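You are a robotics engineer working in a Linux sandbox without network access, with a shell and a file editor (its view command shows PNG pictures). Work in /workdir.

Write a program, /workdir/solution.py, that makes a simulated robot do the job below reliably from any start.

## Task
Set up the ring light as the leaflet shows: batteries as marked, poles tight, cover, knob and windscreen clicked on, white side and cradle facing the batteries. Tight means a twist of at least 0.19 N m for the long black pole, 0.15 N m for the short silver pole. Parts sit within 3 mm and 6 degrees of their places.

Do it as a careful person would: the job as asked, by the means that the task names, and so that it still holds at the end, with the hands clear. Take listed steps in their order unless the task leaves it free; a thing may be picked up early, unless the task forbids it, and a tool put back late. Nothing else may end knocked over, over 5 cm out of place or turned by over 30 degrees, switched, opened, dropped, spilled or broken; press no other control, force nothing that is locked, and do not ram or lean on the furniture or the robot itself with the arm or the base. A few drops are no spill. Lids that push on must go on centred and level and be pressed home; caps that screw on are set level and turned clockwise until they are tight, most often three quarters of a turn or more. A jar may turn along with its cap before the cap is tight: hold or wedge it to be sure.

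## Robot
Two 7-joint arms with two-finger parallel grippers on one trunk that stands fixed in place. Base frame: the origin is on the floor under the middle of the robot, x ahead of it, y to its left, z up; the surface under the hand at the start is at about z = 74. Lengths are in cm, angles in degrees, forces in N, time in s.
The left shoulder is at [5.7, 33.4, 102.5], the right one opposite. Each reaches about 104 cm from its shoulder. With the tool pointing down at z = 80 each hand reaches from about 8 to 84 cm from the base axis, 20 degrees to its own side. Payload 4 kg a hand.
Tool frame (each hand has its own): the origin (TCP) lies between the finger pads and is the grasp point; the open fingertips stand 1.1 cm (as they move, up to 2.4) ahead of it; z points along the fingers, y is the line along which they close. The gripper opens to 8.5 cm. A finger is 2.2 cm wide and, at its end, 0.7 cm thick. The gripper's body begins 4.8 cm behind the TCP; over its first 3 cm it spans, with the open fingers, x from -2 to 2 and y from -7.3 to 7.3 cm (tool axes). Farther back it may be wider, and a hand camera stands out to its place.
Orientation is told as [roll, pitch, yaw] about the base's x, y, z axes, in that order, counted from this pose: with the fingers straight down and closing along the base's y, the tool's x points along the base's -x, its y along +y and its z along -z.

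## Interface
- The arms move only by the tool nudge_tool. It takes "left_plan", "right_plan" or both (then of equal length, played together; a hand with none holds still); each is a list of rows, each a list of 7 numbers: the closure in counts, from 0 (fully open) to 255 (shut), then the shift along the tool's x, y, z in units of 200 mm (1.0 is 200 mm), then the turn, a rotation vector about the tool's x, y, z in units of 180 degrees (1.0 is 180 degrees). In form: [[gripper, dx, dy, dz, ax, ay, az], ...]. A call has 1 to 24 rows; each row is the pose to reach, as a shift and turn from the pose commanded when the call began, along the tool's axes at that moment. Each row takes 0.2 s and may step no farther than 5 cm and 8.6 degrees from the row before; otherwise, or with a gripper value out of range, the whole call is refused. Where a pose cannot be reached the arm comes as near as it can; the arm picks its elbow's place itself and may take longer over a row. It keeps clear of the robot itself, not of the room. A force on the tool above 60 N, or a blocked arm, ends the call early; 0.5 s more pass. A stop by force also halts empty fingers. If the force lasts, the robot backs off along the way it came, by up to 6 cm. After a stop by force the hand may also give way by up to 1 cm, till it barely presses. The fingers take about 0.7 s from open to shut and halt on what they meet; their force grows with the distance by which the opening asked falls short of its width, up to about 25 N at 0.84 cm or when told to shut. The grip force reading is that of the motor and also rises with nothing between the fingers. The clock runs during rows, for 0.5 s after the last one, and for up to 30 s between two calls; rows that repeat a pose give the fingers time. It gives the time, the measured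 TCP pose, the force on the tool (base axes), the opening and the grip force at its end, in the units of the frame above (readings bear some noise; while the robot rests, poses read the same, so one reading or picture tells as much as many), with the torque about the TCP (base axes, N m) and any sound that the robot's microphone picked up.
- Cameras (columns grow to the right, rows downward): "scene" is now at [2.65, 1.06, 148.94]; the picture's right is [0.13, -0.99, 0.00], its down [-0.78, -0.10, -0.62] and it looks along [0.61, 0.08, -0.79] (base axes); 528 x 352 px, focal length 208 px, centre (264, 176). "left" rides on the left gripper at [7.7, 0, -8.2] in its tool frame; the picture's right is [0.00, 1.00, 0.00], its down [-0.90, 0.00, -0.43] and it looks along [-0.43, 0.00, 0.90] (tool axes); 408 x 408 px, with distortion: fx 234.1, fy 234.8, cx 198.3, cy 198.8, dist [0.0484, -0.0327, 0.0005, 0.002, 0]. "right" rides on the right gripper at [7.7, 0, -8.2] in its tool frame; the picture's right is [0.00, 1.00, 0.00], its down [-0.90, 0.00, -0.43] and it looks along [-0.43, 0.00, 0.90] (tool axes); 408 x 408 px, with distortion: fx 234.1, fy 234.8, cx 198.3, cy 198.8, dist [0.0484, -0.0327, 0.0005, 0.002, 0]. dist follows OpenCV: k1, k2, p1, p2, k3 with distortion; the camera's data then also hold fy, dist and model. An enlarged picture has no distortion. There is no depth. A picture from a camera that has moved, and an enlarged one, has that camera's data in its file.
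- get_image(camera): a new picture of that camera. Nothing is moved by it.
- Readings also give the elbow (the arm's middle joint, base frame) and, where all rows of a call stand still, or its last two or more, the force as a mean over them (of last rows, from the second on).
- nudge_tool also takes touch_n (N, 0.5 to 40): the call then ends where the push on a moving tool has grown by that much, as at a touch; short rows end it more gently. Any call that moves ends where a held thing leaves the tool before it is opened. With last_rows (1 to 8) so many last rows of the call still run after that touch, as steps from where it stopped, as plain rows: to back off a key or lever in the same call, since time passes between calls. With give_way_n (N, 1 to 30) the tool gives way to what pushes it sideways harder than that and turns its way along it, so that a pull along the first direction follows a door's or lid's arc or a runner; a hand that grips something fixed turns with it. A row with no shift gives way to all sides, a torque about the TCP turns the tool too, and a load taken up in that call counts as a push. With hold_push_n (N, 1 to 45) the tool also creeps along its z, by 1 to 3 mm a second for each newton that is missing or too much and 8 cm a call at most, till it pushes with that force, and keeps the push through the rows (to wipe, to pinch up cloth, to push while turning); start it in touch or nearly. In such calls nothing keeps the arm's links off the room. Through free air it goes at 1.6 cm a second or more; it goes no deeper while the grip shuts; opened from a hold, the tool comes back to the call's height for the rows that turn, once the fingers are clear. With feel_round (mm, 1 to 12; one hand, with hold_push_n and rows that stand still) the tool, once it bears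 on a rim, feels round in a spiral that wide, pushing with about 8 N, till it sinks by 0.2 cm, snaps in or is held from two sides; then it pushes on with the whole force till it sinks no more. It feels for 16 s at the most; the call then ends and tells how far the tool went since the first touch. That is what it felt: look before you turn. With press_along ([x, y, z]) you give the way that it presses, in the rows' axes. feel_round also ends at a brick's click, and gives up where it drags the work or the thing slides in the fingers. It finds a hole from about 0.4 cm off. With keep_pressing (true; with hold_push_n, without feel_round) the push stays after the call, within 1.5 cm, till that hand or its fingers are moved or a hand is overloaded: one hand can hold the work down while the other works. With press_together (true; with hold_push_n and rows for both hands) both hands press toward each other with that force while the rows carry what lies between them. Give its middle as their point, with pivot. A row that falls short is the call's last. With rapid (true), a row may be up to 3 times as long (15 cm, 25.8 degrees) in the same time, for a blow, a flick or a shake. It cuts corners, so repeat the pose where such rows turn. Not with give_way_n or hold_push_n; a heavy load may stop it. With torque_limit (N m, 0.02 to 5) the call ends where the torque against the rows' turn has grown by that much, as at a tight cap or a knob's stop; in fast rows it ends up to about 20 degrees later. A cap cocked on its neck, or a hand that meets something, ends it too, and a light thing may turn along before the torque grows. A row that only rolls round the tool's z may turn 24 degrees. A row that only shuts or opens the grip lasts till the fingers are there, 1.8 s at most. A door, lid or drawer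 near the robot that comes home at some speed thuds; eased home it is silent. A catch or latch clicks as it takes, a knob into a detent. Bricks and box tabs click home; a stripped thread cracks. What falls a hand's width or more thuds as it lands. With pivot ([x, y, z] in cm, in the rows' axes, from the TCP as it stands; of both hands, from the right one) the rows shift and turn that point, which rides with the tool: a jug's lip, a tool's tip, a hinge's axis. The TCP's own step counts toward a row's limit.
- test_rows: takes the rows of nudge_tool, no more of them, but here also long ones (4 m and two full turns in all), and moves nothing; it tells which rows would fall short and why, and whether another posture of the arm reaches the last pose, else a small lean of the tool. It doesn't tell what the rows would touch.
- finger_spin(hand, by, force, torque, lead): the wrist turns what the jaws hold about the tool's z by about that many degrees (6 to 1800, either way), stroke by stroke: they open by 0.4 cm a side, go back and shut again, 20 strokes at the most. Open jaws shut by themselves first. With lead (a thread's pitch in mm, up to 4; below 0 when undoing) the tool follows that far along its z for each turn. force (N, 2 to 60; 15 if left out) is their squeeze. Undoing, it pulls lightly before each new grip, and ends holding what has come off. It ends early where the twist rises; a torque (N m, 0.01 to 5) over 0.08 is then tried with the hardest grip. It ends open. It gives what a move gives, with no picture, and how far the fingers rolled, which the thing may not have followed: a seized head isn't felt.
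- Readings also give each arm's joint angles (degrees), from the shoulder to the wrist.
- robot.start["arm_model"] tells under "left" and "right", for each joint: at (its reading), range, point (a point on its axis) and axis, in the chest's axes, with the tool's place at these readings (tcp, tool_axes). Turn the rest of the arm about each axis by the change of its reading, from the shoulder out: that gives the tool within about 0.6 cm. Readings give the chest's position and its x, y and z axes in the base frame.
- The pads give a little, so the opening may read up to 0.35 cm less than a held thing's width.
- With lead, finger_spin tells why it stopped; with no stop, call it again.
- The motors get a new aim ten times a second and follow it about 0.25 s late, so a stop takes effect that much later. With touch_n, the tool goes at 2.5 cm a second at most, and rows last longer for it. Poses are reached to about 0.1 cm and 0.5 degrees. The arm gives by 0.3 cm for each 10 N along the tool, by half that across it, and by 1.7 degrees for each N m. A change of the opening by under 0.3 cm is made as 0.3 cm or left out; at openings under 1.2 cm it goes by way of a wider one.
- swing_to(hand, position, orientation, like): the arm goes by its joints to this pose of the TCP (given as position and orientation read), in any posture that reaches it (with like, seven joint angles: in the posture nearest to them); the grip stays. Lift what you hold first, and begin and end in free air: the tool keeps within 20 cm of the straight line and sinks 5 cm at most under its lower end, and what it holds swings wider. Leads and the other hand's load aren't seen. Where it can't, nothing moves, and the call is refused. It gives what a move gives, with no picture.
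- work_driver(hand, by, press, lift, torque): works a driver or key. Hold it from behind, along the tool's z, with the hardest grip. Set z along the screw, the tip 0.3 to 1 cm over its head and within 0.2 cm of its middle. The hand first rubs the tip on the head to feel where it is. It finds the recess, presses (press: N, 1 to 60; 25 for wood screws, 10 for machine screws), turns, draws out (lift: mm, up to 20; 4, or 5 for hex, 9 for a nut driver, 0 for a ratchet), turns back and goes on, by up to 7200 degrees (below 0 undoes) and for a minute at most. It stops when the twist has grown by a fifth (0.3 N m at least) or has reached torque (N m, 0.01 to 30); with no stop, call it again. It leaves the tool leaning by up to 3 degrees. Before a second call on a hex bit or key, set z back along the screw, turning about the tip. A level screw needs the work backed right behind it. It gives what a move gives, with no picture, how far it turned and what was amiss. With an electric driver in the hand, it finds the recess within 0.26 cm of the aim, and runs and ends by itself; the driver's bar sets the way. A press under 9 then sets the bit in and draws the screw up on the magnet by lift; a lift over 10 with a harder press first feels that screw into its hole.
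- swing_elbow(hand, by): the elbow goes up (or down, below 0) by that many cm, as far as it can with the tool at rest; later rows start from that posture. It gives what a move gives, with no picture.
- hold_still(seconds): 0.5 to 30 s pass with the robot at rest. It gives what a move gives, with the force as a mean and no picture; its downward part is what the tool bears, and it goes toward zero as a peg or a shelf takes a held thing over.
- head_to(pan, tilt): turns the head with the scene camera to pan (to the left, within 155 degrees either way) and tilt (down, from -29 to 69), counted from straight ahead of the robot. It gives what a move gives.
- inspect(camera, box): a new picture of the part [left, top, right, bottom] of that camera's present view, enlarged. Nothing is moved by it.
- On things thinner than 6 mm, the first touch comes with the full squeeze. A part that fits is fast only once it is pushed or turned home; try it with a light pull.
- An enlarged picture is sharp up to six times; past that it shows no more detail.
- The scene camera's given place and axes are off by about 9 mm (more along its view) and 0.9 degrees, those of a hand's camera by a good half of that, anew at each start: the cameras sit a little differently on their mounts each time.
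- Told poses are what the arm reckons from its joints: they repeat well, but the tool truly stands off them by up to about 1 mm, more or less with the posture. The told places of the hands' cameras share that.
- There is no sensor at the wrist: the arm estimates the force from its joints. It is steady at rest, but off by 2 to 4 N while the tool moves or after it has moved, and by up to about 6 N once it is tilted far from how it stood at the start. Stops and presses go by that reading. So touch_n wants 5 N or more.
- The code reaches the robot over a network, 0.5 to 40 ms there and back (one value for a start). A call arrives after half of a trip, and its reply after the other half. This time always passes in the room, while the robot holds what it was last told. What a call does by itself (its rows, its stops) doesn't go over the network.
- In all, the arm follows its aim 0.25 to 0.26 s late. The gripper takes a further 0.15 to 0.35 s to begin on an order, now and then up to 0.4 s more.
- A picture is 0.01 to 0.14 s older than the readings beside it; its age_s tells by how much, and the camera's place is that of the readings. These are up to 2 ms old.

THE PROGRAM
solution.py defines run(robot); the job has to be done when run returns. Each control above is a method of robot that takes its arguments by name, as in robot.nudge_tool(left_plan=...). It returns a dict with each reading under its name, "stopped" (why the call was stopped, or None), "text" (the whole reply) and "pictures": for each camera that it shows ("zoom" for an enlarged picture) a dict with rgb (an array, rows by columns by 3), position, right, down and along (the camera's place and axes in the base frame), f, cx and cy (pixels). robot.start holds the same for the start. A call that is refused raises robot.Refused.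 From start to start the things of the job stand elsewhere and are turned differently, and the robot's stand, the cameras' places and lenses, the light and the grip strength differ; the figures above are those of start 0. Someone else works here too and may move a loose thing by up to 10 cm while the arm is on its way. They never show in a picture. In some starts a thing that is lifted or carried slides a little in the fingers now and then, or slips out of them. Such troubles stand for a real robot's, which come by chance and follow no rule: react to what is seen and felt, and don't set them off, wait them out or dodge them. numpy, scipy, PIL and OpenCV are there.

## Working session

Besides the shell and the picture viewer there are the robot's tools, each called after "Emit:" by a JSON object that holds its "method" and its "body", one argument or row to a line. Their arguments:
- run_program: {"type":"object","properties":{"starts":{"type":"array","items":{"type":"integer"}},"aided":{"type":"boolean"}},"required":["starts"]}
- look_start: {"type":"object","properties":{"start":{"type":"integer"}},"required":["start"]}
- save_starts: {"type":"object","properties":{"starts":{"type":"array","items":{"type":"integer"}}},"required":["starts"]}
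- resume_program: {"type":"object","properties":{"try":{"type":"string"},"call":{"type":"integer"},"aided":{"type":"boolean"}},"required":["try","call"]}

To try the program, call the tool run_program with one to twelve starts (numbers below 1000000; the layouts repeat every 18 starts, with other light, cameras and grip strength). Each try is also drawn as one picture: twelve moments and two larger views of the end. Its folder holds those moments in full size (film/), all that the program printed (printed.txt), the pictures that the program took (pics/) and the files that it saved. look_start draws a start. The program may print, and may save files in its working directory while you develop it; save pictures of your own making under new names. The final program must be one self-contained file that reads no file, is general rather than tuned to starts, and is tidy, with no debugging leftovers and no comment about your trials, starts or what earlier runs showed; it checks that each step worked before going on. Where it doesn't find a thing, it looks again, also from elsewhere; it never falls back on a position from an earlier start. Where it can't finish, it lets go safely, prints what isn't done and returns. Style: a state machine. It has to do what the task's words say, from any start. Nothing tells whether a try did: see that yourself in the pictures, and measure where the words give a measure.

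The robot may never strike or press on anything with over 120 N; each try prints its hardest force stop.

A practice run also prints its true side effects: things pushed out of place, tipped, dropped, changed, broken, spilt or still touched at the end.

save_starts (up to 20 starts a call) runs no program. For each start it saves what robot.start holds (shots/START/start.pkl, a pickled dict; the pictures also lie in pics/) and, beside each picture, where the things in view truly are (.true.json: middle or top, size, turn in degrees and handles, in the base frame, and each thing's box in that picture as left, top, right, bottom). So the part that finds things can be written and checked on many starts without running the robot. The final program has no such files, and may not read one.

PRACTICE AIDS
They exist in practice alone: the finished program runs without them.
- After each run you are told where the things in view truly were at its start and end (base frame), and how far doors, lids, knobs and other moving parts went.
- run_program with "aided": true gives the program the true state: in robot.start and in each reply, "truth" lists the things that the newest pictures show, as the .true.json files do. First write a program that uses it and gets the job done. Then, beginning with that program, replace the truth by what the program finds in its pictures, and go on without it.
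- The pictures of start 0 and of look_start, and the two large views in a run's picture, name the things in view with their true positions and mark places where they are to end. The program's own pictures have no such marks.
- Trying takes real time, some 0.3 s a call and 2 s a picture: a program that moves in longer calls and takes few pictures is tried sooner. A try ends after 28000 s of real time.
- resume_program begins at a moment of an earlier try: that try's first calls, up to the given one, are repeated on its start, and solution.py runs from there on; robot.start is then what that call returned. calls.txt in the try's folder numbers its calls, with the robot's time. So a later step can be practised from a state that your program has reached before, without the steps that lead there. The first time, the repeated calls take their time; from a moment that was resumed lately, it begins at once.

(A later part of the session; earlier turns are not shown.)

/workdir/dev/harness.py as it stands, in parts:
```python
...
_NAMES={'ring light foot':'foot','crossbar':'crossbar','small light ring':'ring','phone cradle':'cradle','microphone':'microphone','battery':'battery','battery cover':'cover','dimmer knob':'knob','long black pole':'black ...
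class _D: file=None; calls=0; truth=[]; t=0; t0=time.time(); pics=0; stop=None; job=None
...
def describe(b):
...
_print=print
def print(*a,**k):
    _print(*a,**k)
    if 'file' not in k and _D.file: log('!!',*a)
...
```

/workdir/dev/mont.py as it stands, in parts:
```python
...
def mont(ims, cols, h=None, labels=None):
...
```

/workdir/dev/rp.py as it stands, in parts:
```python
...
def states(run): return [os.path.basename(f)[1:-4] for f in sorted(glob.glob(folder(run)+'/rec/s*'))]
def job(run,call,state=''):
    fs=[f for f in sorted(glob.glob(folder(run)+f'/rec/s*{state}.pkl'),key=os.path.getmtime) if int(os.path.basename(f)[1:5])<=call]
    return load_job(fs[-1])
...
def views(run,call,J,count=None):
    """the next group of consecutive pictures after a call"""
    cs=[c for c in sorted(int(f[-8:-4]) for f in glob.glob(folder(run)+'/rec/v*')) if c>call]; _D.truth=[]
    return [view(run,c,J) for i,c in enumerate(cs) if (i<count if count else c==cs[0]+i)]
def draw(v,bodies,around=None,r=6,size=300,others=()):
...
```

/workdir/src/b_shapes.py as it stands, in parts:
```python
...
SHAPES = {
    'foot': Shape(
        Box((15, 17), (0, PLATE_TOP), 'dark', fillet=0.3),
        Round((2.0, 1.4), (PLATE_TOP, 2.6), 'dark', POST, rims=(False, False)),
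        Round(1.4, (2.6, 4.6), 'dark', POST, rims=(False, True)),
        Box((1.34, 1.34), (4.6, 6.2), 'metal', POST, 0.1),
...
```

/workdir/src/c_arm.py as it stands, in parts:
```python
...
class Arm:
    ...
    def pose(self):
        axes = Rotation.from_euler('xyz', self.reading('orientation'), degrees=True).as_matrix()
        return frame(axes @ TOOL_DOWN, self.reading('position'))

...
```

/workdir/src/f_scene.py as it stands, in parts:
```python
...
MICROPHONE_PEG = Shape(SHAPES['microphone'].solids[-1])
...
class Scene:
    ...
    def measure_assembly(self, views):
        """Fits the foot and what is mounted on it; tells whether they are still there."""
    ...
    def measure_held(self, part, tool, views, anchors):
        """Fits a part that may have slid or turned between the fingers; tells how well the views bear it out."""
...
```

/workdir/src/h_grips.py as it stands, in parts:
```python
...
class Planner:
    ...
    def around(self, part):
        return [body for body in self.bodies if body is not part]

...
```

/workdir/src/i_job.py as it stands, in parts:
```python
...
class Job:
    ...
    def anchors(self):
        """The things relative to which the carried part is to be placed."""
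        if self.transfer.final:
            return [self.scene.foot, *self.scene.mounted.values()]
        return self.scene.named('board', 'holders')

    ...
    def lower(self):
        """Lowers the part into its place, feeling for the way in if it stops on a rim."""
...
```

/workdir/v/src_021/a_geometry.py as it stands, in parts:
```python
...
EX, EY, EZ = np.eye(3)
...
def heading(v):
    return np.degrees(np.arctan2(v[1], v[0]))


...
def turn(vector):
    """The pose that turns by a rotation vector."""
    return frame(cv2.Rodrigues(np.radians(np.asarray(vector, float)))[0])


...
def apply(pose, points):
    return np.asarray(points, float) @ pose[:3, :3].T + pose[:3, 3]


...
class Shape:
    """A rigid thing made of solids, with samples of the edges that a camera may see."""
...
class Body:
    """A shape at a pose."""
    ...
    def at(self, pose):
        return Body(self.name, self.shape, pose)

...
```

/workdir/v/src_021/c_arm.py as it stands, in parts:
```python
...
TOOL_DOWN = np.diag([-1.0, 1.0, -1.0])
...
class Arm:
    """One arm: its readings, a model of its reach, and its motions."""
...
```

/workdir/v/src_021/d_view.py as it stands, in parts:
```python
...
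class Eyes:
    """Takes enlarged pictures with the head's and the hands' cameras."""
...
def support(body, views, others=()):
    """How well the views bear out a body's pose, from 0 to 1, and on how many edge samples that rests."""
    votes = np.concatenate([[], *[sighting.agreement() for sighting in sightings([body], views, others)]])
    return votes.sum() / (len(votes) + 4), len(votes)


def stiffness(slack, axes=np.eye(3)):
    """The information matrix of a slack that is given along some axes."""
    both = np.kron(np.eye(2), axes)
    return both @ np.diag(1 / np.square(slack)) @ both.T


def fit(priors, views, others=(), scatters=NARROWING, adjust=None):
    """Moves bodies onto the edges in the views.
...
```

```bash
cd /workdir && cat dev/harness.py dev/rp.py dev/ed.py dev/sum.sh dev/at.sh dev/t1.sh dev/p1.sh; ls dev runs | head -120; df -h /workdir | tail -1
```

```text
# ---- development harness
import os, pickle, time, glob, traceback, sys, copy
np.set_printoptions(precision=2, suppress=True, linewidth=220)
cv2.setNumThreads(1)
_NAMES={'ring light foot':'foot','crossbar':'crossbar','small light ring':'ring','phone cradle':'cradle','microphone':'microphone','battery':'battery','battery cover':'cover','dimmer knob':'knob','long black pole':'black pole','short silver pole':'silver pole','foam windscreen':'windscreen','battery parts board':'board','ring parts board':'board'}
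class _D: file=None; calls=0; truth=[]; t=0; t0=time.time(); pics=0; stop=None; job=None
def log(*a,quiet=False):
    if not quiet: print(*a,file=_D.file or sys.stdout,flush=True)
def pose_text(p): return '%s %s'%(p[:3,3].round(2),turn_of(p).round(1))
def describe(b):
    if hasattr(b,'grip'):
        T=b; pick=T.part.pose@T.grip; put=T.target@invert(T.held)
        return '%s %s final=%s cost %.1f w %.1f tilt %.0f>%.0f grip %s pick %s put %s'%(T.part.name,T.arm.side,T.final,T.cost,T.width,angle_between(pick[:3,2],-EZ),angle_between(put[:3,2],-EZ),T.grip[:3,3],pick[:3,3],put[:3,3])
    s='%s yaw %.1f tilt %.1f'%(b.centre,heading(b.pose[:,2 if abs(b.pose[2,2])<.7 else 0]),angle_between(b.pose[:3,2],EZ))
    c=[t for t in _D.truth if _NAMES.get(t['name'])==b.name]
    if c:
        t=min(c,key=lambda t:length(t['centre']-b.centre)); s+=' | err %s yaw %d tilt %d'%(b.centre-t['centre'],t['yaw'],t['tilt'])
    return s
class _Proxy:
    def __init__(s,robot): s._r=robot; s.Refused=robot.Refused; s.start=robot.start
    def __getattr__(s,name):
        def call(**k):
            _D.calls+=1
            try: r=getattr(s._r,name)(**k)
            except s.Refused as e: log('      #%d REFUSED'%_D.calls,name,e); raise
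            if name=='inspect':
                new=r.get('truth') or []
                if r.get('t',0)-_D.t>.01 or _D.moved: _D.truth=[]
                _D.moved=False; _D.t=r.get('t',0)+5; _D.truth+=new
                c=dict(r['pictures']['zoom']); c['rgb']=cv2.imencode('.png',c['rgb'])[1]
                pickle.dump((k['camera'],c,_plain(_D.job.link.readings),new),open('rec/v%04d.pkl'%_D.calls,'wb'))
            elif name=='test_rows':
                if 'fall short' in r['text']: log('      #%d test'%_D.calls,r['text'][:200])
            else:
                _D.moved=True
                h=k.get('hand') or ('left' if 'left_plan' in k else 'right'); o={a:(round(b,2) if isinstance(b,float) else b) for a,b in k.items() if a in('touch_n','hold_push_n','feel_round','torque')}
                log('      #%d %s %s%s t=%.0f'%(_D.calls,name[:5],h[0],len(k.get(h+'_plan','')) or '',r['t']),o or '',np.array(r[h+'_position']),'F',np.array(r[h+'_contact_force']),'w',r[h+'_opening'],r[h+'_grasp_force'],r.get('heard') or '',r.get('fingers rolled') or '',(r['stopped'] or '').replace('the force on the tool changed by as much as was asked','TOUCH|').split('|')[0][:150])
            return r
        return call
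_D.moved=True
def _plain(r): return {k:v for k,v in r.items() if k not in('pictures','text','truth')}
class _Pk(pickle.Pickler):
    def persistent_id(s,o):
        if isinstance(o,_Proxy): return ('robot',)
        if isinstance(o,Step): return ('step',[x is o for x in STEPS].index(True))
        if isinstance(o,State): return ('state',o.name)
        if isinstance(o,Shape):
            for k,v in SHAPES.items():
                if v is o: return ('shape',k)
        if isinstance(o,type) and globals().get(o.__name__) is o: return ('class',o.__name__)
class _Up(pickle.Unpickler):
    def persistent_load(s,p):
        return s.robot if p[0]=='robot' else STEPS[p[1]] if p[0]=='step' else State[p[1]] if p[0]=='state' else SHAPES[p[1]] if p[0]=='shape' else globals()[p[1]]
def load_job(f,robot=None):
    u=_Up(open(f,'rb')); u.robot=robot; return u.load()
def checkpoint(job):
    log('%s %s call %d t=%.0f real %.0f'%(job.state.name,job.step and job.step.name,_D.calls,job.link.readings['t'],time.time()-_D.t0))
    job.link.readings=_plain(job.link.readings)
    for l in job.eyes.lenses.values(): l['rgb']=np.zeros(l['rgb'].shape[:2]+(0,))
    _Pk(open('rec/s%04d_%s.pkl'%(_D.calls,job.state.name),'wb')).dump(job)
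    if os.path.exists('/workdir/STOP') or os.path.exists('STOP') or STOP_AT and len(job.done)>=STOP_AT or job.setbacks>=QUIT_AT and job.state==State.RECOVER: raise KeyboardInterrupt
_print=print
def print(*a,**k):
    _print(*a,**k)
    if 'file' not in k and _D.file: log('!!',*a)
def run(robot):
    _D.file=open('log.txt','w'); _D.t0=time.time(); os.makedirs('rec',exist_ok=True); proxy=_Proxy(robot)
    if robot.start['t']>1:
        f=RESUME; job=load_job(f,proxy); _D.calls=int(os.path.basename(f)[1:5])
        log('resume',f,job.link.readings['t'],robot.start['t'])
        if 'left_position' in robot.start: job.link.readings=robot.start
    else: job=Job(proxy)
    _D.job=job
    try: job.run()
    except KeyboardInterrupt: print('halted',len(job.done))
    except Exception: log(traceback.format_exc()); print('CRASH',traceback.format_exc()[-400:])
    log('END real %.0f'%(time.time()-_D.t0))
"""offline access to recorded tries"""
import os
os.environ['OMP_NUM_THREADS']=os.environ['OPENBLAS_NUM_THREADS']='1'
import glob,sys
sys.path.insert(0,'/workdir/dev')
from mont import mont
for f in sorted(glob.glob('/workdir/src/*.py'))+['/workdir/dev/harness.py']: exec(compile(open(f).read(),f,'exec'))
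def folder(run): return glob.glob(f'/workdir/runs/{run}' if '_' in run else f'/workdir/runs/{run}_*')[0]
def states(run): return [os.path.basename(f)[1:-4] for f in sorted(glob.glob(folder(run)+'/rec/s*'))]
def job(run,call,state=''):
    fs=[f for f in sorted(glob.glob(folder(run)+f'/rec/s*{state}.pkl'),key=os.path.getmtime) if int(os.path.basename(f)[1:5])<=call]
    return load_job(fs[-1])
def view(run,call,J):
    name,c,read,truth=pickle.load(open(folder(run)+'/rec/v%04d.pkl'%call,'rb')); c['rgb']=cv2.imdecode(c['rgb'],1)
    J.link.readings=read; _D.truth=_D.truth+truth; return View(J.eyes.cameras[name],c,J.arms)
def views(run,call,J,count=None):
    """the next group of consecutive pictures after a call"""
    cs=[c for c in sorted(int(f[-8:-4]) for f in glob.glob(folder(run)+'/rec/v*')) if c>call]; _D.truth=[]
    return [view(run,c,J) for i,c in enumerate(cs) if (i<count if count else c==cs[0]+i)]
def draw(v,bodies,around=None,r=6,size=300,others=()):
    im=v.rgb[:,:,::-1].copy(); k=1; o=np.zeros(2)
    if around is not None:
        p,z=v.project(np.array(around,float)); w=r*v.f/z; k=size/2/w; o=p-w
        im=cv2.warpAffine(im,np.array([[k,0,-k*o[0]],[0,k,-k*o[1]]]),(size,size),flags=cv2.INTER_CUBIC)
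    for b in bodies:
        for s in sightings([b],[v],[*bodies,*others]):
            for u in (v.project(apply(b.pose,s.points))[0]-o)*k: cv2.circle(im,(int(u[0]*16),int(u[1]*16)),12,(255,0,255),-1,cv2.LINE_AA,4)
    return im
def why(arm,start,goal,bodies,balls,other,n=6):
    hang=max((balls[:,3]-balls[:,:3]@p[2,:3]).max() for p in(start,goal))
    for vias in itertools.islice(detours(start,goal,CRUISE_HEIGHT+hang),n):
        P=path_over(arm,start,goal,vias); g=clearance(bodies,P,balls,3.); a=arm_gaps(arm,P,other,other.pose); s=arm.strain(P)
        print(len(P),'strain inf',np.flatnonzero(np.isinf(s))[[0,-1]] if np.isinf(s).any() else None,'gaps',g[[0,g.argmin(),-1]],g.argmin(),'arm',a[[0,a.argmin(),-1]])
def sub(f,a,b):
    f='/workdir/src/'+[x for x in __import__('os').listdir('/workdir/src') if x.startswith(f+'_')][0]
    s=open(f).read(); assert s.count(a)==1,(f,a,s.count(a)); open(f,'w').write(s.replace(a,b))
def cut(f,a,b,new):
    f='/workdir/src/'+[x for x in __import__('os').listdir('/workdir/src') if x.startswith(f+'_')][0]
    s=open(f).read(); assert s.count(a)==1,(f,a,s.count(a)); i=s.index(a); j=s.index(b,i+1) if b else len(s); open(f,'w').write(s[:i]+new+s[j:])
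#!/bin/bash
# sum.sh run : plans and setbacks
for d in /workdir/runs/$1*; do echo "== $(basename $d) $(tail -1 $d/log.txt | cut -c1-40)"; awk '/^[A-Z_]+ .*call/{c=$(NF-3)} /^!!|LOST|FELT|final=False|REFUSED/{print c": "substr($0,1,125)}' $d/log.txt; done
#!/bin/bash
# at.sh run from to [width]: log between calls
awk -v a=$2 -v b=$3 '/^[A-Z_]+ .*call/{c=$(NF-3)} /^ +#[0-9]+/{c=substr($1,2)+0} c>=a&&c<=b{sub(/ views .*/,""); gsub(/ +/," "); print}' /workdir/runs/$1/log.txt | grep -v "^ assembly\|^ slips" | cut -c1-${4:-175}
cd /workdir; (python dev/t1.py 18 19 20 21 22 23 24 25 26 > v/t1a.txt 2>&1 & python dev/t1.py 27 28 29 30 31 32 33 34 35 > v/t1b.txt 2>&1; wait); cat v/t1a.txt v/t1b.txt | grep -E "==|BAD|CLOSE|none|Error" | cut -c1-150 | awk '/^==/{s=$3;next}{print s,$0}'
cd /workdir; python dev/p1.py 0 1 2 3 4 5 6 7 8 > v/a.txt 2>&1 & python dev/p1.py 9 10 11 12 13 14 15 16 17 > v/b.txt 2>&1; wait; cat v/a.txt v/b.txt
dev:
at.sh
build.sh
col.py
d1.py
ds.py
e1.py
e2.py
e3.py
e4.py
e5.py
e6.py
e7.py
ed.py
exp.sh
harness.py
lay.py
lib0.py
lib1.py
lint.py
measure.py
mont.py
p1.py
p1.sh
p2.py
rp.py
shapes_p.py
sum.sh
sv.py
t1.py
t1.sh
t2.py
t3.py
t4.py
t5.py
t6.py
t7.py
truth.py

runs:
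002_start1
003_start0
004_start0
004_start1
004_start2
004_start3
004_start4
004_start5
004_start6
004_start7
004_start8
005_start10
005_start11
005_start12
005_start13
005_start14
005_start15
005_start16
005_start17
005_start9
006_start0
007_start0
008_start0
009_start3
010_start3
011_start3
012_start3
013_start3
014_start3
015_start3
016_start23
017_start18
017_start20
017_start22
017_start24
017_start26
017_start27
017_start29
017_start30
017_start35
018_start19
018_start21
018_start25
018_start28
018_start31
018_start32
018_start33
018_start34
019_start3
020_start3
021_start3
022_start0
022_start12
022_start16
022_start2
022_start5
022_start9
/dev/vda        252G  3.1G   79G   4% /
```

```bash
cd /workdir && time dev/t1.sh; dev/sum.sh 022
```

```text
18 silver pole    1.7s sup 0.61/0.61 n543 [-0.13  0.13 -0.03] yaw -169/-72 tilt 90/90 wrong [0.55] other [0.56] CLOSE
18 holders [0.35 0.25 0.25 0.17] CLOSE
20 knob           1.6s sup 0.54/0.54 n423 [ 0.06 -0.03 -0.01] yaw -62/16 tilt 90/90 wrong [] other [0.49] CLOSE
20 battery        1.6s sup 0.41/0.41 n410 [-0.    0.1  -0.37] yaw 4/3 tilt 90/2 wrong [] other [0.26] BAD
20 black pole     2.2s sup 0.80/0.80 n533 [-0.09 -0.09 -0.06] yaw -4/84 tilt 90/90 wrong [0.49] other [0.74] CLOSE
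21 holders [0.39 0.3  0.23 0.23] CLOSE
22 battery        1.3s sup 0.50/0.49 n395 [-0.04  0.24 -0.33] yaw 1/0 tilt 90/2 wrong [] other [0.35] BAD
23 holders [0.38 0.28 0.22 0.18] CLOSE
25 microphone     2.6s sup 0.66/0.71 n794 [-0.01 -0.12  0.07] yaw 86/103 tilt 97/97 wrong [0.39] other [0.6] CLOSE
25 holders [0.37 0.27 0.21 0.21] CLOSE
26 ring           4.2s sup 0.46/0.49 n369 [ 0.12 -0.69 -0.25] yaw -92/-93 tilt 1/0 wrong [0.32] other [] BAD
27 battery        1.2s sup 0.51/0.50 n392 [-0.04  0.07 -0.29] yaw 1/0 tilt 90/2 wrong [] other [0.34] BAD
28 black pole     2.1s sup 0.83/0.83 n412 [-0.04 -0.13  0.05] yaw -4/83 tilt 90/91 wrong [0.] other [0.79] CLOSE
28 holders [0.39 0.29 0.22 0.22] CLOSE
29 knob           1.1s sup 0.60/0.64 n205 [0.04 0.09 0.04] yaw -80/-22 tilt 37/32 wrong [] other [0.56] CLOSE
30 knob           0.9s sup 0.58/0.58 n180 [-0.02 -0.05 -0.01] yaw -138/-18 tilt 90/88 wrong [] other [0.53] CLOSE
30 black pole     2.7s sup 0.78/0.84 n654 [ 0.06 -0.    0.02] yaw -93/46 tilt 74/74 wrong [] other [0.74] CLOSE
33 knob           1.1s sup 0.62/0.67 n274 [-0.07  0.03 -0.  ] yaw 14/-93 tilt 42/32 wrong [] other [0.53] BAD
33 black pole     1.9s sup 0.79/0.85 n403 [ 0.02 -0.05 -0.03] yaw -72/16 tilt 90/90 wrong [0.33] other [0.73] CLOSE
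35 knob           1.0s sup 0.61/0.60 n305 [ 0.04  0.01 -0.01] yaw -166/-75 tilt 90/90 wrong [] other [0.55] CLOSE
35 black pole     2.0s sup 0.86/0.86 n357 [ 0.07 -0.16 -0.03] yaw -8/-100 tilt 90/90 wrong [0.5] other [0.79] CLOSE
== 022_start0   adopt board [0.56 0.55 0.32 0.32 0.29]
== 022_start12 END real 1139
230: !! approach, black pole: there is no free route
270: !! approach, black pole: there is no free route
306: !! approach, black pole: there is no free route
517:   plan windscreen left final=False cost 6.6 w 3.4 tilt 21>15 grip [ 1.68 -0.45  1.23] pick [74.66 -8.37 77.35] put [59.19 -7.
537: !! lower, windscreen: stopped in row 8 (left hand): the held thing left the tool; the commanded pose is now the measured one
548:   plan windscreen left final=False cost 7.0 w 3.4 tilt 21>21 grip [ 1.46 -0.01  1.83] pick [75.27 -8.45 77.06] put [58.7  -7.
582: !! approach, windscreen: there is no free route
688: !! The ring light is set up.
== 022_start16 END real 1265
367: !! carry, silver pole: stopped in row 3 (right hand): the held thing left the tool; the commanded pose is now the measured on
489:   plan ring right final=False cost 10.2 w 2.2 tilt 0>0 grip [ 0.   -0.   18.03] pick [ 72.81 -31.93  93.14] put [ 60.97 -23.7
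515:   plan microphone right final=False cost 6.9 w 2.1 tilt 21>15 grip [ 1.97 -0.    3.59] pick [ 80.7  -33.68  76.93] put [57.38
523:   plan microphone right final=False cost 7.3 w 2.1 tilt 17>21 grip [ 1.9  -0.51  3.59] pick [ 80.65 -33.44  76.99] put [58.38
583: !! choose, windscreen: no grip was found
623: !! choose, windscreen: no grip was found
659: !! choose, windscreen: no grip was found
695: !! choose, windscreen: no grip was found
697: !! halted 10
== 022_start2 END real 813
49: !! approach, battery: the battery is not where it was
218:   plan knob left final=False cost 5.9 w 2.4 tilt 1>0 grip [ 1.46 -0.01  1.2 ] pick [54.52 16.54 76.69] put [47.84 22.19 77.87
268:   FELT height 0.11
299: !! carry, crossbar: stopped in row 4 (left hand): the held thing left the tool; the commanded pose is now the measured one
373:   plan black pole right final=False cost 7.4 w 2.5 tilt 15>15 grip [ 1.94 -0.    5.5 ] pick [ 75.13 -19.8   77.22] put [48.97
399: !! approach, black pole: there is no free route
439: !! approach, black pole: there is no free route
476: !! approach, black pole: there is no free route
512: !! approach, black pole: there is no free route
512: !! halted 6
== 022_start5 END real 1517
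74:   plan battery left final=False cost 6.0 w 1.4 tilt 0>0 grip [ 1.92 -0.    4.  ] pick [51.03 36.93 77.67] put [57.79 -6.81 77
331: !! approach, silver pole: there is no free route
392:   FELT height 0.35
479:   FELT height 1.68
479: !! lower, microphone: the microphone does not go in
497:   LOST microphone
536:   plan microphone right final=False cost 8.6 w 2.1 tilt 15>15 grip [ 1.97 -0.    5.19] pick [77.19 -6.2  76.99] put [ 57.38 -
585: !! approach, microphone: there is no free route
627: !! approach, microphone: there is no free route
695:   plan ring right final=False cost 7.9 w 2.2 tilt 0>0 grip [ 0.    0.   18.03] pick [ 65.92 -16.91  93.12] put [54.21 -8.55 9
732: !! grip, windscreen: the fingers missed the windscreen
810: !! approach, ring: there is no free route
862: !! carry, ring: there is no free route
904:   FELT height 0.10
915: !! The ring light is set up.
== 022_start9 END real 1098
73: !! approach, battery: there is no free route
117: !! approach, battery: there is no free route
159: !! approach, battery: there is no free route
238: !! approach, battery: there is no free route
411:   plan ring right final=False cost 4.9 w 2.2 tilt 0>0 grip [ 0.    0.   18.03] pick [ 67.56 -25.59  93.14] put [ 55.55 -17.6 
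597:   plan ring right final=False cost 2.8 w 2.2 tilt 0>0 grip [ 0.   -0.   18.03] pick [ 55.55 -17.6   93.16] put [ 67.52 -25.65
627: !! approach, windscreen: there is no free route
667: !! approach, windscreen: there is no free route
703: !! approach, windscreen: there is no free route
739: !! approach, windscreen: there is no free route
739: !! halted 10
real	5m14.600s
user	10m22.811s
sys	0m1.012s
```

```bash
cd /workdir && dev/at.sh 022_start5 440 500 200
```

```text
 #442 nudge l3 t=729 [69.74 22.52 89.99] F [ 0.2 -0.3 1.2] w 0.59 34.2 
 held 0.7 [69.06 22.41 86.22] yaw -90.3 tilt 0.4 | err [ 0.16 -0.09 0.02] yaw -90 tilt 0 in hand [-0.05 0. 0.05] [-0.1 0.3 -0.1]
 align 0.08 0.5 [-0.04 -0.04 0.06]
 #446 nudge l1 t=731 [69.76 22.48 90.09] F [ 0.6 -1.1 -0.6] w 0.59 34.1 
LOWER cradle call 446 t=731 real 881
 #447 nudge l11 t=734 {'touch_n': 7.0} [69.69 22.44 87.31] F [-0.6 -2. 1.5] w 0.59 34.6 stopped in row 11 (left hand): TOUCH
 height 0.06
 #448 nudge l8 t=736 {'hold_push_n': 6.4} [69.72 22.44 87.3 ] F [-1.5 -1.7 6.5] w 0.59 34.3 
 #449 nudge l1 t=737 [69.67 22.43 87.31] F [ 0.3 -1.7 2.2] w 0.59 34.5 
 height 0.06
RELEASE cradle call 449 t=737 real 887
 #450 nudge l1 t=738 [69.66 22.45 87.2 ] F [-0.1 -1.1 0.2] w 2.8 0.2 
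 #451 nudge l8 t=740 [69.66 23.77 92.21] F [ 0.3 -1.7 -1.4] w 2.8 0.0 
CHECK cradle call 451 t=740 real 889
 seated? 0.70 0.05 0.6 [ 0.01 -0.03 0.04] [ 0. -0.1 0.6] [69.01 22.4 83.52] yaw -90.1 tilt 0.2 | err [ 0.11 -0.1 0.02] yaw -90 tilt 0
CHOOSE microphone call 454 t=740 real 891
 plan microphone left final=True cost 1.4 w 2.1 tilt 30>30 grip [0. 0.37 5.83] pick [71.03 -7.84 79.88] put [68.73 1.4 84.8 ]
APPROACH microphone call 456 t=740 real 893
 #457 nudge l1 t=743 [69.64 23.73 92.16] F [ 0.2 -1.7 -1.1] w 4.27 0.0 
 #459 nudge l13 t=746 [71. -4.82 85.15] F [ 0.6 -0.7 0.6] w 4.27 0.1 
 adopt microphone [0.63 0.64 0.6 0.58 0.27] [70.87 -8.21 78.19] yaw -6.3 tilt 2.9 | err [-0.13 -0.11 -0.01] yaw 89 tilt 0
 moved 0.09 4.0
GRIP microphone call 462 t=746 real 897
 #463 nudge l1 t=748 [71.04 -4.79 85.11] F [ 0.2 -0.7 0.7] w 3.67 0.0 
 #465 nudge l1 t=749 [71.29 -4.95 85.13] F [ 1. -1.2 -0.3] w 3.67 0.0 
 #466 nudge l21 t=754 {'touch_n': 7.0} [71.02 -7.74 79.7 ] F [ 0.5 0.5 -0.6] w 3.67 0.0 
 #467 nudge l1 t=755 [71.06 -7.78 79.73] F [ 2.3 0.4 -0.7] w 2.06 35.8 
 #468 nudge l4 t=756 [70.98 -7.74 81.49] F [ 0.5 0.2 -1. ] w 2.06 35.7 
CARRY microphone call 468 t=756 real 903
 #470 nudge l16 t=760 [ 63.33 1.53 115.16] F [ 0.1 -0.1 -0.8] w 2.06 35.7 
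 #471 nudge l15 t=764 [68.77 1.44 88.82] F [-0.1 -3.4 4.5] w 2.03 35.7 
ALIGN microphone call 471 t=764 real 909
 held 0.69 [69.18 1.4 87.36] yaw -90.3 tilt 0.9 | err [ 0.08 0. -0.04] yaw -167 tilt 0 in hand [ 0.03 -0.07 -0.1 ] [-0.2 -0.5 -0.7]
 align 1.41 0.9 [-0.12 0.01 -1.4 ]
 #475 nudge l3 t=766 [68.65 1.41 87.45] F [ 0.1 -3.5 3.1] w 2.03 35.7 
 held 0.77 [69.09 1.45 85.86] yaw -91.0 tilt 1.4 | err [ 0.09 0.05 -0.14] yaw -168 tilt 1 in hand [-0.07 -0.03 0.13] [0.7 0.8 0.6]
 align 0.12 1.5 [-0.04 0.01 0.11]
 #479 nudge l1 t=767 [68.67 1.43 87.58] F [-1.4 -2.8 1.4] w 2.03 35.6 
LOWER microphone call 479 t=767 real 915
 #480 nudge l11 t=769 {'touch_n': 7.0} [68.64 1.49 86.51] F [-2.1 -1.3 4.6] w 2.03 35.7 stopped in row 6 (left hand): TOUCH
 #481 nudge l7 t=770 {'touch_n': 7.0} [68.63 1.48 86.51] F [-2.1 -1. 4.9] w 2.03 35.2 stopped in row 4 (left hand): TOUCH
 height 1.75
 #482 nudge l8 t=773 {'hold_push_n': 8.4} [68.66 1.48 86.49] F [-3. -0.5 7.9] w 2.03 35.2 
 #483 nudge l1 t=773 [68.63 1.49 86.5 ] F [-0.7 -1.1 6.1] w 2.03 36.0 
 height 1.74
 #484 nudge l8 t=790 {'hold_push_n': 11.4, 'feel_round': 4} [68.72 1.58 86.41] F [-6.4 -8.5 11.9] w 2.03 35.0 
 #485 nudge l1 t=791 [68.75 1.59 86.44] F [ -3.4 -10.2 5.9] w 2.03 36.1 
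 FELT height 1.68
 #486 nudge l3 t=792 [69.21 2.67 87.26] F [-0.5 -1.2 -0.1] w 2.03 36.1 
!! lower, microphone: the microphone does not go in
RECOVER microphone call 486 t=792 real 943
CARRY microphone call 486 t=792 real 943
 #488 nudge l14 t=796 [ 70.53 -0.98 100.83] F [ 0.1 -0.8 -3.2] w 2.03 35.3 
 #489 nudge l14 t=799 [70.95 -7.8 82.72] F [-0.5 -0.3 1. ] w 2.03 36.3 
ALIGN microphone call 489 t=799 real 949
 held 0.66 [70.83 -8.28 81.16] yaw 178.2 tilt 4.6 | err [ 0.03 -0.08 0.06] yaw 101 tilt 4 in hand [ 0.05 -0.01 -0. ] [-0.8 0.8 -1.7]
 align 1.17 1.9 [ 0. 0.05 -1.17]
 #493 nudge l3 t=801 [70.85 -7.76 81.56] F [-0.2 -0.6 -0.1] w 2.03 35.5 
LOWER microphone call 493 t=801 real 953
 #494 nudge l8 t=803 {'touch_n': 7.0} [70.98 -7.77 80.94] F [-0.3 -1.4 1.4] w 2.03 35.9 stopped in row 6 (left hand): TOUCH
 #495 nudge l5 t=804 {'touch_n': 7.0} [70.98 -7.72 80.94] F [-0.5 -1.3 1.6] w 2.03 36.4 stopped in row 4 (left hand): TOUCH
 height 1.19
RELEASE microphone call 495 t=804 real 955
 #496 nudge l1 t=805 [70.89 -7.72 80.93] F [ 0.4 -2.3 0.2] w 4.3 0.1 
 #497 nudge l8 t=807 [71.33 -5.29 85.37] F [-0.2 -2.9 -1.1] w 4.3 0.0 
CHOOSE microphone call 497 t=807 real 958
 review microphone 0.22 65
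 LOST microphone
SURVEY microphone call 499 t=807 real 959
```

```bash
cd /workdir && cat > /tmp/a.py <<'E'
exec(open('/workdir/dev/rp.py').read())
R='022_start5'
ims=[]
for c in (471,475):
    J=job(R,c,'ALIGN'); V=views(R,c,J); m=J.transfer; arm=m.arm; part=m.part
    part.pose=arm.pose@m.held
    J.scene.measure_assembly(V); J.scene.measure_held(part,arm.pose,V,J.anchors())
    print(describe(part))
    others=J.scene.around(part)
    for v in [[v] for v in V]+[V]:
        s=[support(Body('peg',MICROPHONE_PEG,part.pose@turn(a*EZ)),v,[*others,part.at(part.pose@turn(a*EZ))]) for a in range(-45,45,5)]
        print(v[0].camera.name,len(v),np.array([x[0] for x in s]),s[9][1])
    ims+=[draw(v,[],apply(part.pose,(0,0,1.5)),4,330) for v in V]
mont(ims,3,'/workdir/v/a.png') if False else cv2.imwrite('/workdir/v/a.png',np.vstack([np.hstack(ims[:3]),np.hstack(ims[3:])]))
E
python /tmp/a.py; cat dev/mont.py
```

```text
    assembly [63.65 11.91 77.79] yaw -89.7 tilt 0.2 | err [ 0.05 -0.09 -0.01] yaw -90 tilt 0 [0.58 0.   0.   0.   0.55 0.   0.45 0.65 0.63 0.35] [ 47   0   0   0  44   0 255 105  54   9] [-0.03 -0.79 -0.82]
    slips 0.64 best 0.64
[69.18  1.4  87.36] yaw -90.3 tilt 0.9 | err [ 0.08  0.   -0.04] yaw -167 tilt 0
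scene 1 [0.15 0.11 0.1  0.12 0.2  0.31 0.37 0.39 0.36 0.39 0.4  0.53 0.51 0.47 0.37 0.3  0.22 0.17] 6
left 1 [0. 0. 0. 0. 0. 0. 0. 0. 0. 0. 0. 0. 0. 0. 0. 0. 0. 0.] 0
right 1 [0.13 0.11 0.07 0.09 0.13 0.31 0.46 0.56 0.61 0.62 0.61 0.63 0.66 0.67 0.61 0.48 0.31 0.2 ] 16
scene 3 [0.16 0.13 0.1  0.11 0.18 0.35 0.48 0.56 0.61 0.63 0.62 0.67 0.68 0.66 0.59 0.47 0.31 0.21] 22
    assembly [63.62 11.89 77.79] yaw -89.6 tilt 0.2 | err [ 0.02 -0.11 -0.01] yaw -90 tilt 0 [0.58 0.   0.   0.   0.43 0.   0.49 0.67 0.78 0.  ] [ 50   0   0   0  52   0 250  94  34   0] [ 0.06 -1.05  0.83]
    slips 0.71 best 0.71
[69.08  1.44 85.87] yaw -91.3 tilt 1.4 | err [ 0.08  0.04 -0.13] yaw -168 tilt 1
scene 1 [0.35 0.33 0.27 0.25 0.25 0.23 0.21 0.39 0.46 0.43 0.3  0.39 0.37 0.43 0.42 0.34 0.36 0.39] 7
left 1 [0. 0. 0. 0. 0. 0. 0. 0. 0. 0. 0. 0. 0. 0. 0. 0. 0. 0.] 0
right 1 [0.24 0.26 0.27 0.23 0.24 0.29 0.49 0.6  0.69 0.69 0.64 0.65 0.63 0.67 0.67 0.56 0.29 0.23] 16
scene 3 [0.35 0.35 0.32 0.28 0.29 0.31 0.43 0.61 0.72 0.69 0.62 0.64 0.61 0.66 0.66 0.55 0.36 0.33] 23
#!/usr/bin/env python3
"""mont.py out cols height files..."""
import sys, cv2, numpy as np, os
def mont(ims, cols, h=None, labels=None):
    if h: ims=[cv2.resize(i,(int(round(i.shape[1]*h/i.shape[0])),h),interpolation=cv2.INTER_CUBIC if h>i.shape[0] else cv2.INTER_AREA) for i in ims]
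    W=max(i.shape[1] for i in ims); H=max(i.shape[0] for i in ims)
    rows=(len(ims)+cols-1)//cols
    out=np.zeros((rows*H,cols*W,3),np.uint8)
    for k,i in enumerate(ims):
        r,c=divmod(k,cols); out[r*H:r*H+i.shape[0],c*W:c*W+i.shape[1]]=i
        if labels: cv2.putText(out,labels[k],(c*W+3,r*H+13),0,0.42,(0,255,255),1)
    return out
if __name__=='__main__':
    fs=sys.argv[4:]
    cv2.imwrite(sys.argv[1],mont([cv2.imread(f) for f in fs],int(sys.argv[2]),int(sys.argv[3]),[os.path.basename(f)[:-4] for f in fs]))
```

View /workdir/v/a.png

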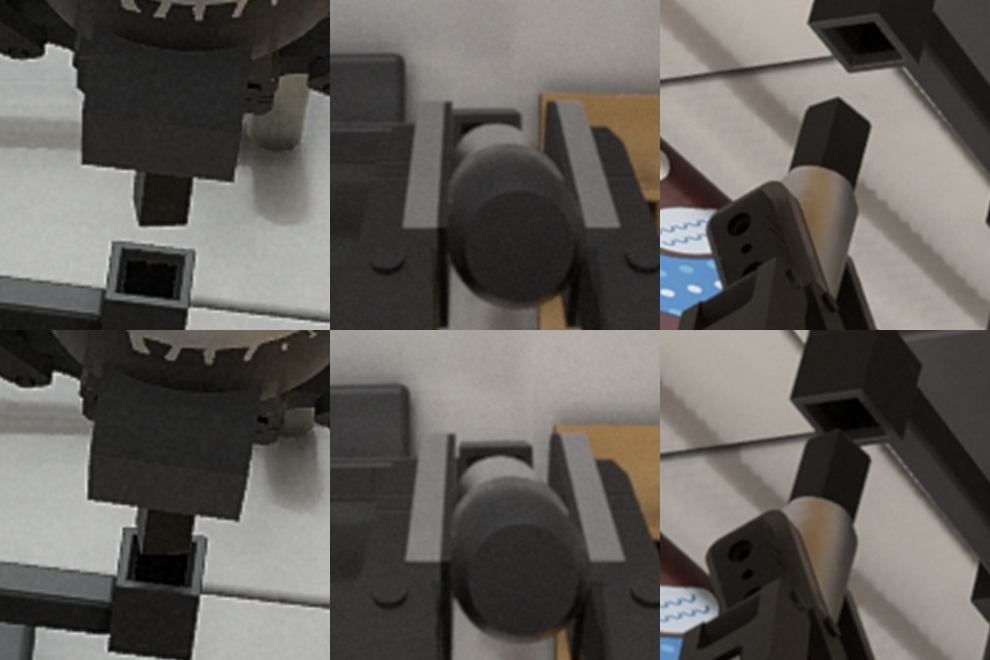

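```bash
cd /workdir && cat > /tmp/a.py <<'E'
exec(open('/workdir/dev/rp.py').read())
_D.file=open('/dev/null','w')
def truth_yaw(b):
    c=[t for t in _D.truth if _NAMES.get(t['name'])==b.name]; return c[0]['yaw']
def err(p,b): return (heading(p[:,0])-truth_yaw(b)+45)%90-45
for R in ('021_start3','022_start5','022_start12','022_start16','022_start9'):
  for s in states(R):
    if not s.endswith('ALIGN'): continue
    c=int(s[:4]); J=job(R,c,'ALIGN'); m=J.transfer; arm=m.arm; part=m.part
    if part.name!='microphone' or not m.final: continue
    for cc in (c,c+4):
      V=views(R,cc,J); part.pose=arm.pose@m.held
      J.scene.measure_assembly(V); J.scene.measure_held(part,arm.pose,V,J.anchors())
      others=J.scene.around(part); out=[]
      for a in range(-45,45,15):
        whole=part.at(part.pose@turn(a*EZ))
        g=Body('peg',MICROPHONE_PEG,whole.pose.copy())
        body=Body('b',Shape(*SHAPES['microphone'].solids[:2]),whole.pose)
        fit({g:stiffness((0.06,0.06,0.1,0.3,0.3,15),g.pose[:3,:3])},V,[*others,body],(0.12,0.1,0.08,0.06,0.05,0.04,.04,.04,.04))
        out.append((round(err(g.pose,part)),round(support(g,V,[*others,body])[0],2)))
      print(R,cc,len(V),'err %.1f'%err(part.pose,part),out)
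E
python /tmp/a.py | sed 's/np.float64//g'
```

```text
021_start3 521 3 err 0.5 [(-31, (0.54)), (-21, (0.6)), (0, (0.77)), (1, (0.77)), (1, (0.78)), (-36, (0.49))]
021_start3 525 3 err 0.5 [(-27, (0.6)), (-26, (0.58)), (1, (0.75)), (1, (0.75)), (1, (0.74)), (-34, (0.53))]
022_start5 471 3 err -13.3 [(1, (0.74)), (-22, (0.61)), (-19, (0.63)), (0, (0.74)), (0, (0.74)), (1, (0.74))]
022_start5 475 3 err -13.3 [(2, (0.67)), (-24, (0.6)), (-24, (0.61)), (1, (0.67)), (1, (0.67)), (2, (0.69))]
022_start5 679 3 err 0.7 [(-37, (0.44)), (-5, (0.55)), (-3, (0.58)), (0, (0.64)), (1, (0.64)), (20, (0.42))]
022_start5 683 3 err 0.1 [(-40, (0.46)), (-29, (0.47)), (-1, (0.59)), (-1, (0.6)), (-1, (0.59)), (-41, (0.45))]
022_start12 497 3 err -1.7 [(9, (0.73)), (0, (0.82)), (1, (0.82)), (2, (0.82)), (2, (0.82)), (2, (0.82))]
022_start12 501 3 err -1.7 [(-45, (0.43)), (-5, (0.75)), (1, (0.81)), (2, (0.82)), (3, (0.82)), (3, (0.82))]
022_start16 567 3 err 1.3 [(-44, (0.0)), (-29, (0.0)), (-14, (0.0)), (1, (0.0)), (16, (0.0)), (31, (0.0))]
022_start16 571 3 err 1.3 [(-44, (0.0)), (-29, (0.0)), (-14, (0.0)), (1, (0.0)), (16, (0.0)), (31, (0.0))]
022_start9 581 3 err 1.4 [(32, (0.44)), (-9, (0.62)), (-1, (0.74)), (0, (0.74)), (2, (0.74)), (30, (0.43))]
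022_start9 585 3 err 1.4 [(37, (0.49)), (-1, (0.7)), (0, (0.7)), (0, (0.7)), (0, (0.7)), (18, (0.49))]
```

```bash
cd /workdir && cat > /tmp/a.py <<'E'
exec(open('/workdir/dev/rp.py').read())
_D.file=open('/dev/null','w')
class Fake:
    Refused=ValueError
def sim(J):
    "play a state kinematically"
    def follow(arm,poses,**k):
        p=poses[-1]; r=dict(J.link.readings); r[arm.side+'_position']=p[:3,3]; r[arm.side+'_orientation']=Rotation.from_matrix(p[:3,:3]@TOOL_DOWN).as_euler('xyz',degrees=True); J.link.readings=r; _print('   follow',arm.side,len(poses),'top',poses[:,2,3].max().round(1))
    Arm.follow=follow; Arm.can_follow=lambda a,p:True
    def so(arm,o): J.link.readings[arm.side+'_opening']=o
    Arm.set_opening=so
    def z(*a,**k): raise KeyboardInterrupt
    Eyes.zoomed=z
for R,cs in {'022_start12':(230,270,306,582),'022_start2':(399,439,476,512),'022_start5':(331,585,627,810,862),'022_start9':(73,117,159,238,627,667,703,739)}.items():
  for c in cs:
    st='CARRY' if c==862 else 'APPROACH'
    J=job(R,c,st); sim(J); t=time.time()
    try: getattr(J,st.lower())(); r='ok'
    except KeyboardInterrupt: r='ok'
    except Setback as e: r=str(e)
    _print(R,c,r,'%.1fs'%(time.time()-t))
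E
python /tmp/a.py | paste -sd' ' | sed 's/s  */s\n/g' | sed 's/  */ /g' | cut -c1-150
```

```text
 follow left 30 top 112.1 follow right 31 top 111.4 022_start12 230 ok 0.0s
follow right 31 top 111.4 022_start12 270 ok 0.0s
follow right 31 top 111.5 022_start12 306 ok 0.0s
follow right 20 top 111.5 follow left 32 top 111.4 022_start12 582 ok 0.0s
follow right 17 top 112.1 follow left 19 top 110.8 022_start2 399 ok 0.0s
follow left 19 top 110.7 022_start2 439 ok 0.0s
follow left 19 top 110.7 022_start2 476 ok 0.0s
follow left 19 top 110.8 022_start2 512 ok 0.0s
follow left 18 top 112.1 follow right 29 top 111.4 022_start5 331 ok 0.0s
follow left 26 top 112.1 follow right 30 top 111.4 022_start5 585 ok 0.1s
follow right 30 top 111.3 022_start5 627 ok 0.0s
follow right 44 top 102.9 022_start5 810 ok 0.0s
follow right 1 top 97.2 022_start5 862 ok 0.0s
follow left 21 top 111.5 follow right 41 top 111.6 022_start9 73 ok 0.0s
follow left 7 top 112.0 follow right 41 top 111.5 022_start9 117 ok 0.0s
follow left 8 top 112.1 follow right 41 top 111.6 022_start9 159 ok 0.0s
follow right 18 top 112.1 follow left 18 top 110.5 022_start9 238 ok 0.0s
follow right 24 top 112.1 follow left 41 top 112.0 022_start9 627 ok 0.2s
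follow left 40 top 111.6 022_start9 667 ok 0.1s
follow left 40 top 111.6 022_start9 703 ok 0.1s
follow left 40 top 112.0 022_start9 739 ok 0.1s
```

```bash
cd /workdir && dev/at.sh 022_start5 722 738 200; echo; dev/at.sh 022_start12 517 540 200
```

```text
 #722 nudge r1 t=1128 [54.3 -8.55 93.02] F [-0.4 0.2 2.7] w 4.44 0.1 
 #723 nudge r7 t=1130 [54.37 -8.55 97.95] F [-0.6 0.4 0. ] w 4.44 0.0 
CHOOSE windscreen call 723 t=1130 real 1260
 plan windscreen right final=True cost 6.5 w 3.4 tilt 15>90 grip [1.34 0.35 1.7 ] pick [ 74.61 -11.62 77.03] put [69.04 0.08 86.88]
APPROACH windscreen call 725 t=1130 real 1264
 #726 nudge r1 t=1134 [54.38 -8.54 97.91] F [-0.6 0.4 0.1] w 4.03 0.1 
 #728 nudge r16 t=1138 [ 67.63 -11.14 97.89] F [-1.4 0.6 1.4] w 4.03 0.0 
 #729 nudge r16 t=1142 [ 73.77 -12.37 81.37] F [-1.4 1. 3.5] w 4.03 0.0 
 adopt windscreen [0.76 0.76 0.71 0.69 0.46] [ 75.11 -11.6 75.51] yaw -52.1 tilt 90.5 | err [ 0.11 -0. -0.19] yaw -143 tilt 90
 moved 0.22 0.9
 has_grip gap 0.05 [0.33]
GRIP windscreen call 732 t=1142 real 1272
 #734 nudge r1 t=1143 [ 73.89 -12.34 81.06] F [-1.2 1.3 3.1] w 4.03 0.0 
 #735 nudge r15 t=1147 {'touch_n': 7.0} [ 74.67 -11.71 76.83] F [-0.3 0.4 3.2] w 4.03 0.0 
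 #736 nudge r1 t=1149 [ 74.73 -11.67 76.82] F [-0.2 0.4 2.5] w 4.13 0.1 stopped in row 1 (right hand): the held thing left the tool; the commanded pose is now the measured one
!! grip, windscreen: the fingers missed the windscreen
RECOVER windscreen call 736 t=1149 real 1276
 #737 nudge r1 t=1150 [ 74.73 -11.67 76.82] F [-0.2 0.6 2.4] w 5.08 0.0 
 #738 nudge r6 t=1152 [ 73.95 -12.35 80.67] F [1.4 1.2 1. ] w 5.08 0.1 

CHOOSE windscreen call 517 t=831 real 932
 plan windscreen left final=False cost 6.6 w 3.4 tilt 21>15 grip [ 1.68 -0.45 1.23] pick [74.66 -8.37 77.35] put [59.19 -7.4 78.58]
APPROACH windscreen call 519 t=831 real 935
 #520 nudge l1 t=836 [66.52 -1.05 89.88] F [0.3 1.1 0.1] w 4.65 0.0 
 #522 nudge l15 t=839 [71.91 -5.49 94.97] F [ 2.4 0.2 -0.6] w 4.65 0.0 
 #523 nudge l15 t=843 [73.65 -7.2 81.29] F [ 1. -1.2 -1.2] w 4.65 0.0 
 adopt windscreen [0.76 0.75 0.71 0.7 0.7 ] [75.3 -8.84 75.64] yaw -6.1 tilt 90.0 | err [-0. 0.06 -0.06] yaw 82 tilt 90
 moved 0.07 0.9
GRIP windscreen call 526 t=843 real 942
 #527 nudge l1 t=845 [73.65 -7.26 81.34] F [ 1.1 -1.2 -1.1] w 4.23 0.0 
 #528 nudge l15 t=848 {'touch_n': 7.0} [74.76 -8.25 77.32] F [ 1.3 0. -0.3] w 4.23 0.0 
 #529 nudge l1 t=849 [74.77 -8.25 77.34] F [ 2.4 -0.2 -0.2] w 3.21 1.2 
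 #530 nudge l4 t=851 [74.72 -8.29 79.15] F [ 0.5 0.6 -2.1] w 3.21 1.4 
CARRY windscreen call 530 t=851 real 946
 #532 nudge l17 t=855 [ 66.56 -7.91 100.5 ] F [ 1.7 -2.6 -0.9] w 3.21 1.6 
 #533 nudge l17 t=858 [59.17 -7.48 81.59] F [-0.2 -1.1 -1.4] w 3.21 1.2 
ALIGN windscreen call 533 t=858 real 953
 held 0.53 [58.96 -8.1 79.97] yaw -101.3 tilt 82.2 | err [-0.04 0.1 0.17] yaw -19 tilt 91 in hand [-0.15 -0.01 -0.1 ] [-0. 8. -0.]
 has_grip gap -0.04 [0.12]
 align 1.27 7.8 [ 0.04 -0.17 -1.26]
 #537 nudge l3 t=860 [59.23 -7.65 80.36] F [-0.4 -0.4 -1.1] w 3.21 1.5 
LOWER windscreen call 537 t=860 real 956
 #538 nudge l8 t=862 {'touch_n': 7.0} [59.18 -7.66 78.24] F [-0.5 -1.8 2.7] w 3.15 1.4 stopped in row 8 (left hand): the held thing left the tool; the commanded pose is now the measured one
!! lower, windscreen: stopped in row 8 (left hand): the held thing left the tool; the commanded pose is now the measured one
RECOVER windscreen call 538 t=862 real 958
CARRY windscreen call 538 t=862 real 958
 #540 nudge l15 t=866 [63.35 -7.55 94.15] F [-0.1 0.2 -0.6] w 3.15 0.9 
```

```bash
cd /workdir && grep -n -i "foam\|wind" dev/e[1-7].py | cut -c1-220; grep -n "LOWER windscreen" runs/02[12]*/log.txt | cut -c1-90; dev/at.sh 022_start12 620 640 170 | grep -v "seated\|align"
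```

```text
dev/e4.py:16:    b.mv(R,DOWN(150,[58,-25,102]));b.mv(R,DOWN(150,[62,-40,100])); c,yaw=b.where(R,'foam windscreen',(64,-40)); b.pick(R,DOWN(180,[c[0],c[1],75.1+3.2]),5,160,up=102)
dev/e4.py:18:    b.mv(L,shift(x=-8,z=3)@b.T(L)); see('wind',(69,-13.5,86))
dev/e4.py:19:    for f in(4,8,12,16,22): b.press(R,f); b.truth('wind','foot') if f in(4,12,22) else 0
dev/e4.py:20:    see('wind',(69,-13.5,86)); b.away(R,4.5,97); b.truth('wind','micro','foot');see('wind',(69,-13.5,86))
dev/e5.py:5:    for f in(24,26,28,31,35,40,45): b.press(R,f,5); b.truth('wind','foot')
dev/e5.py:6:    b.away(R,4.5,97); b.truth('wind','micro','foot')
runs/021_start3/log.txt:638:LOWER windscreen call 566 t=893 real 1091
runs/022_start12/log.txt:549:LOWER windscreen call 537 t=860 real 956
runs/022_start12/log.txt:562:LOWER windscreen call 545 t=872 real 968
runs/022_start12/log.txt:589:LOWER windscreen call 568 t=898 real 991
runs/022_start12/log.txt:656:LOWER windscreen call 646 t=1000 real 1077
runs/022_start5/log.txt:738:LOWER windscreen call 718 t=1121 real 1253
runs/022_start5/log.txt:810:LOWER windscreen call 800 t=1240 real 1353
runs/022_start9/log.txt:618:LOWER windscreen call 620 t=973 real 985
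 #620 nudge r14 t=969 [ 42.34 -37.08 112.21] F [ 0.6 1.2 -2.9] w 5.64 0.0 
 adopt windscreen [0.68 0.61 0.41 0.39 0.39] [58.77 -7.6 76.79] yaw -94.9 tilt 90.0 | err [-0.03 -0. -0.01] yaw 175 tilt 90
 polarity [ 9.35 11.38 9.95]
CHOOSE windscreen call 623 t=969 real 1044
 plan windscreen right final=True cost 2.9 w 3.4 tilt 45>45 grip [ 0.8 -0.01 1.79] pick [58.79 -7.5 77.59] put [68.26 1.84 86.98]
APPROACH windscreen call 625 t=969 real 1048
 #626 nudge r1 t=975 [ 42.36 -37.06 112.19] F [ 0.4 1.3 -2.7] w 4.53 0.0 
 #628 nudge r12 t=978 [ 55.47 -16.19 115.93] F [ 1.4 0. -2.1] w 4.53 0.0 
 #629 nudge r11 t=981 [ 58.64 -10.48 80.63] F [ 1.4 1.1 -0.7] w 4.53 0.0 
 adopt windscreen [0.85 0.8 0.78 0.73 0.36] [58.81 -7.59 76.76] yaw -94.6 tilt 90.0 | err [ 0.01 0.01 -0.04] yaw 175 tilt 90
 moved 0.05 0.3
GRIP windscreen call 632 t=981 real 1056
 #633 nudge r15 t=986 {'touch_n': 7.0} [58.8 -7.46 77.6 ] F [ 0.4 0.3 -0.6] w 4.53 0.1 
 #634 nudge r1 t=987 [58.8 -7.47 77.59] F [ 0.4 0.4 -0.3] w 3.15 0.6 
 #635 nudge r4 t=988 [58.84 -7.45 79.38] F [ 1.2 0.8 -3.4] w 3.15 0.8 
CARRY windscreen call 635 t=988 real 1060
 #637 nudge r16 t=992 [ 59.38 -6.78 102.92] F [-0.4 -0.2 -0.9] w 3.15 1.2 
 #638 nudge r16 t=996 [68.27 1.78 91.2 ] F [-0.3 -0.8 -0.5] w 3.15 0.7 
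ALIGN windscreen call 638 t=996 real 1069
 held 0.68 [69.37 1.4 91.28] yaw -94.7 tilt 6.1 | err [ 0.07 -0. -0.02] yaw -180 tilt 7 in hand [ 0.27 -0.03 0.2 ] [ 0.1 -6. 0.1]
```

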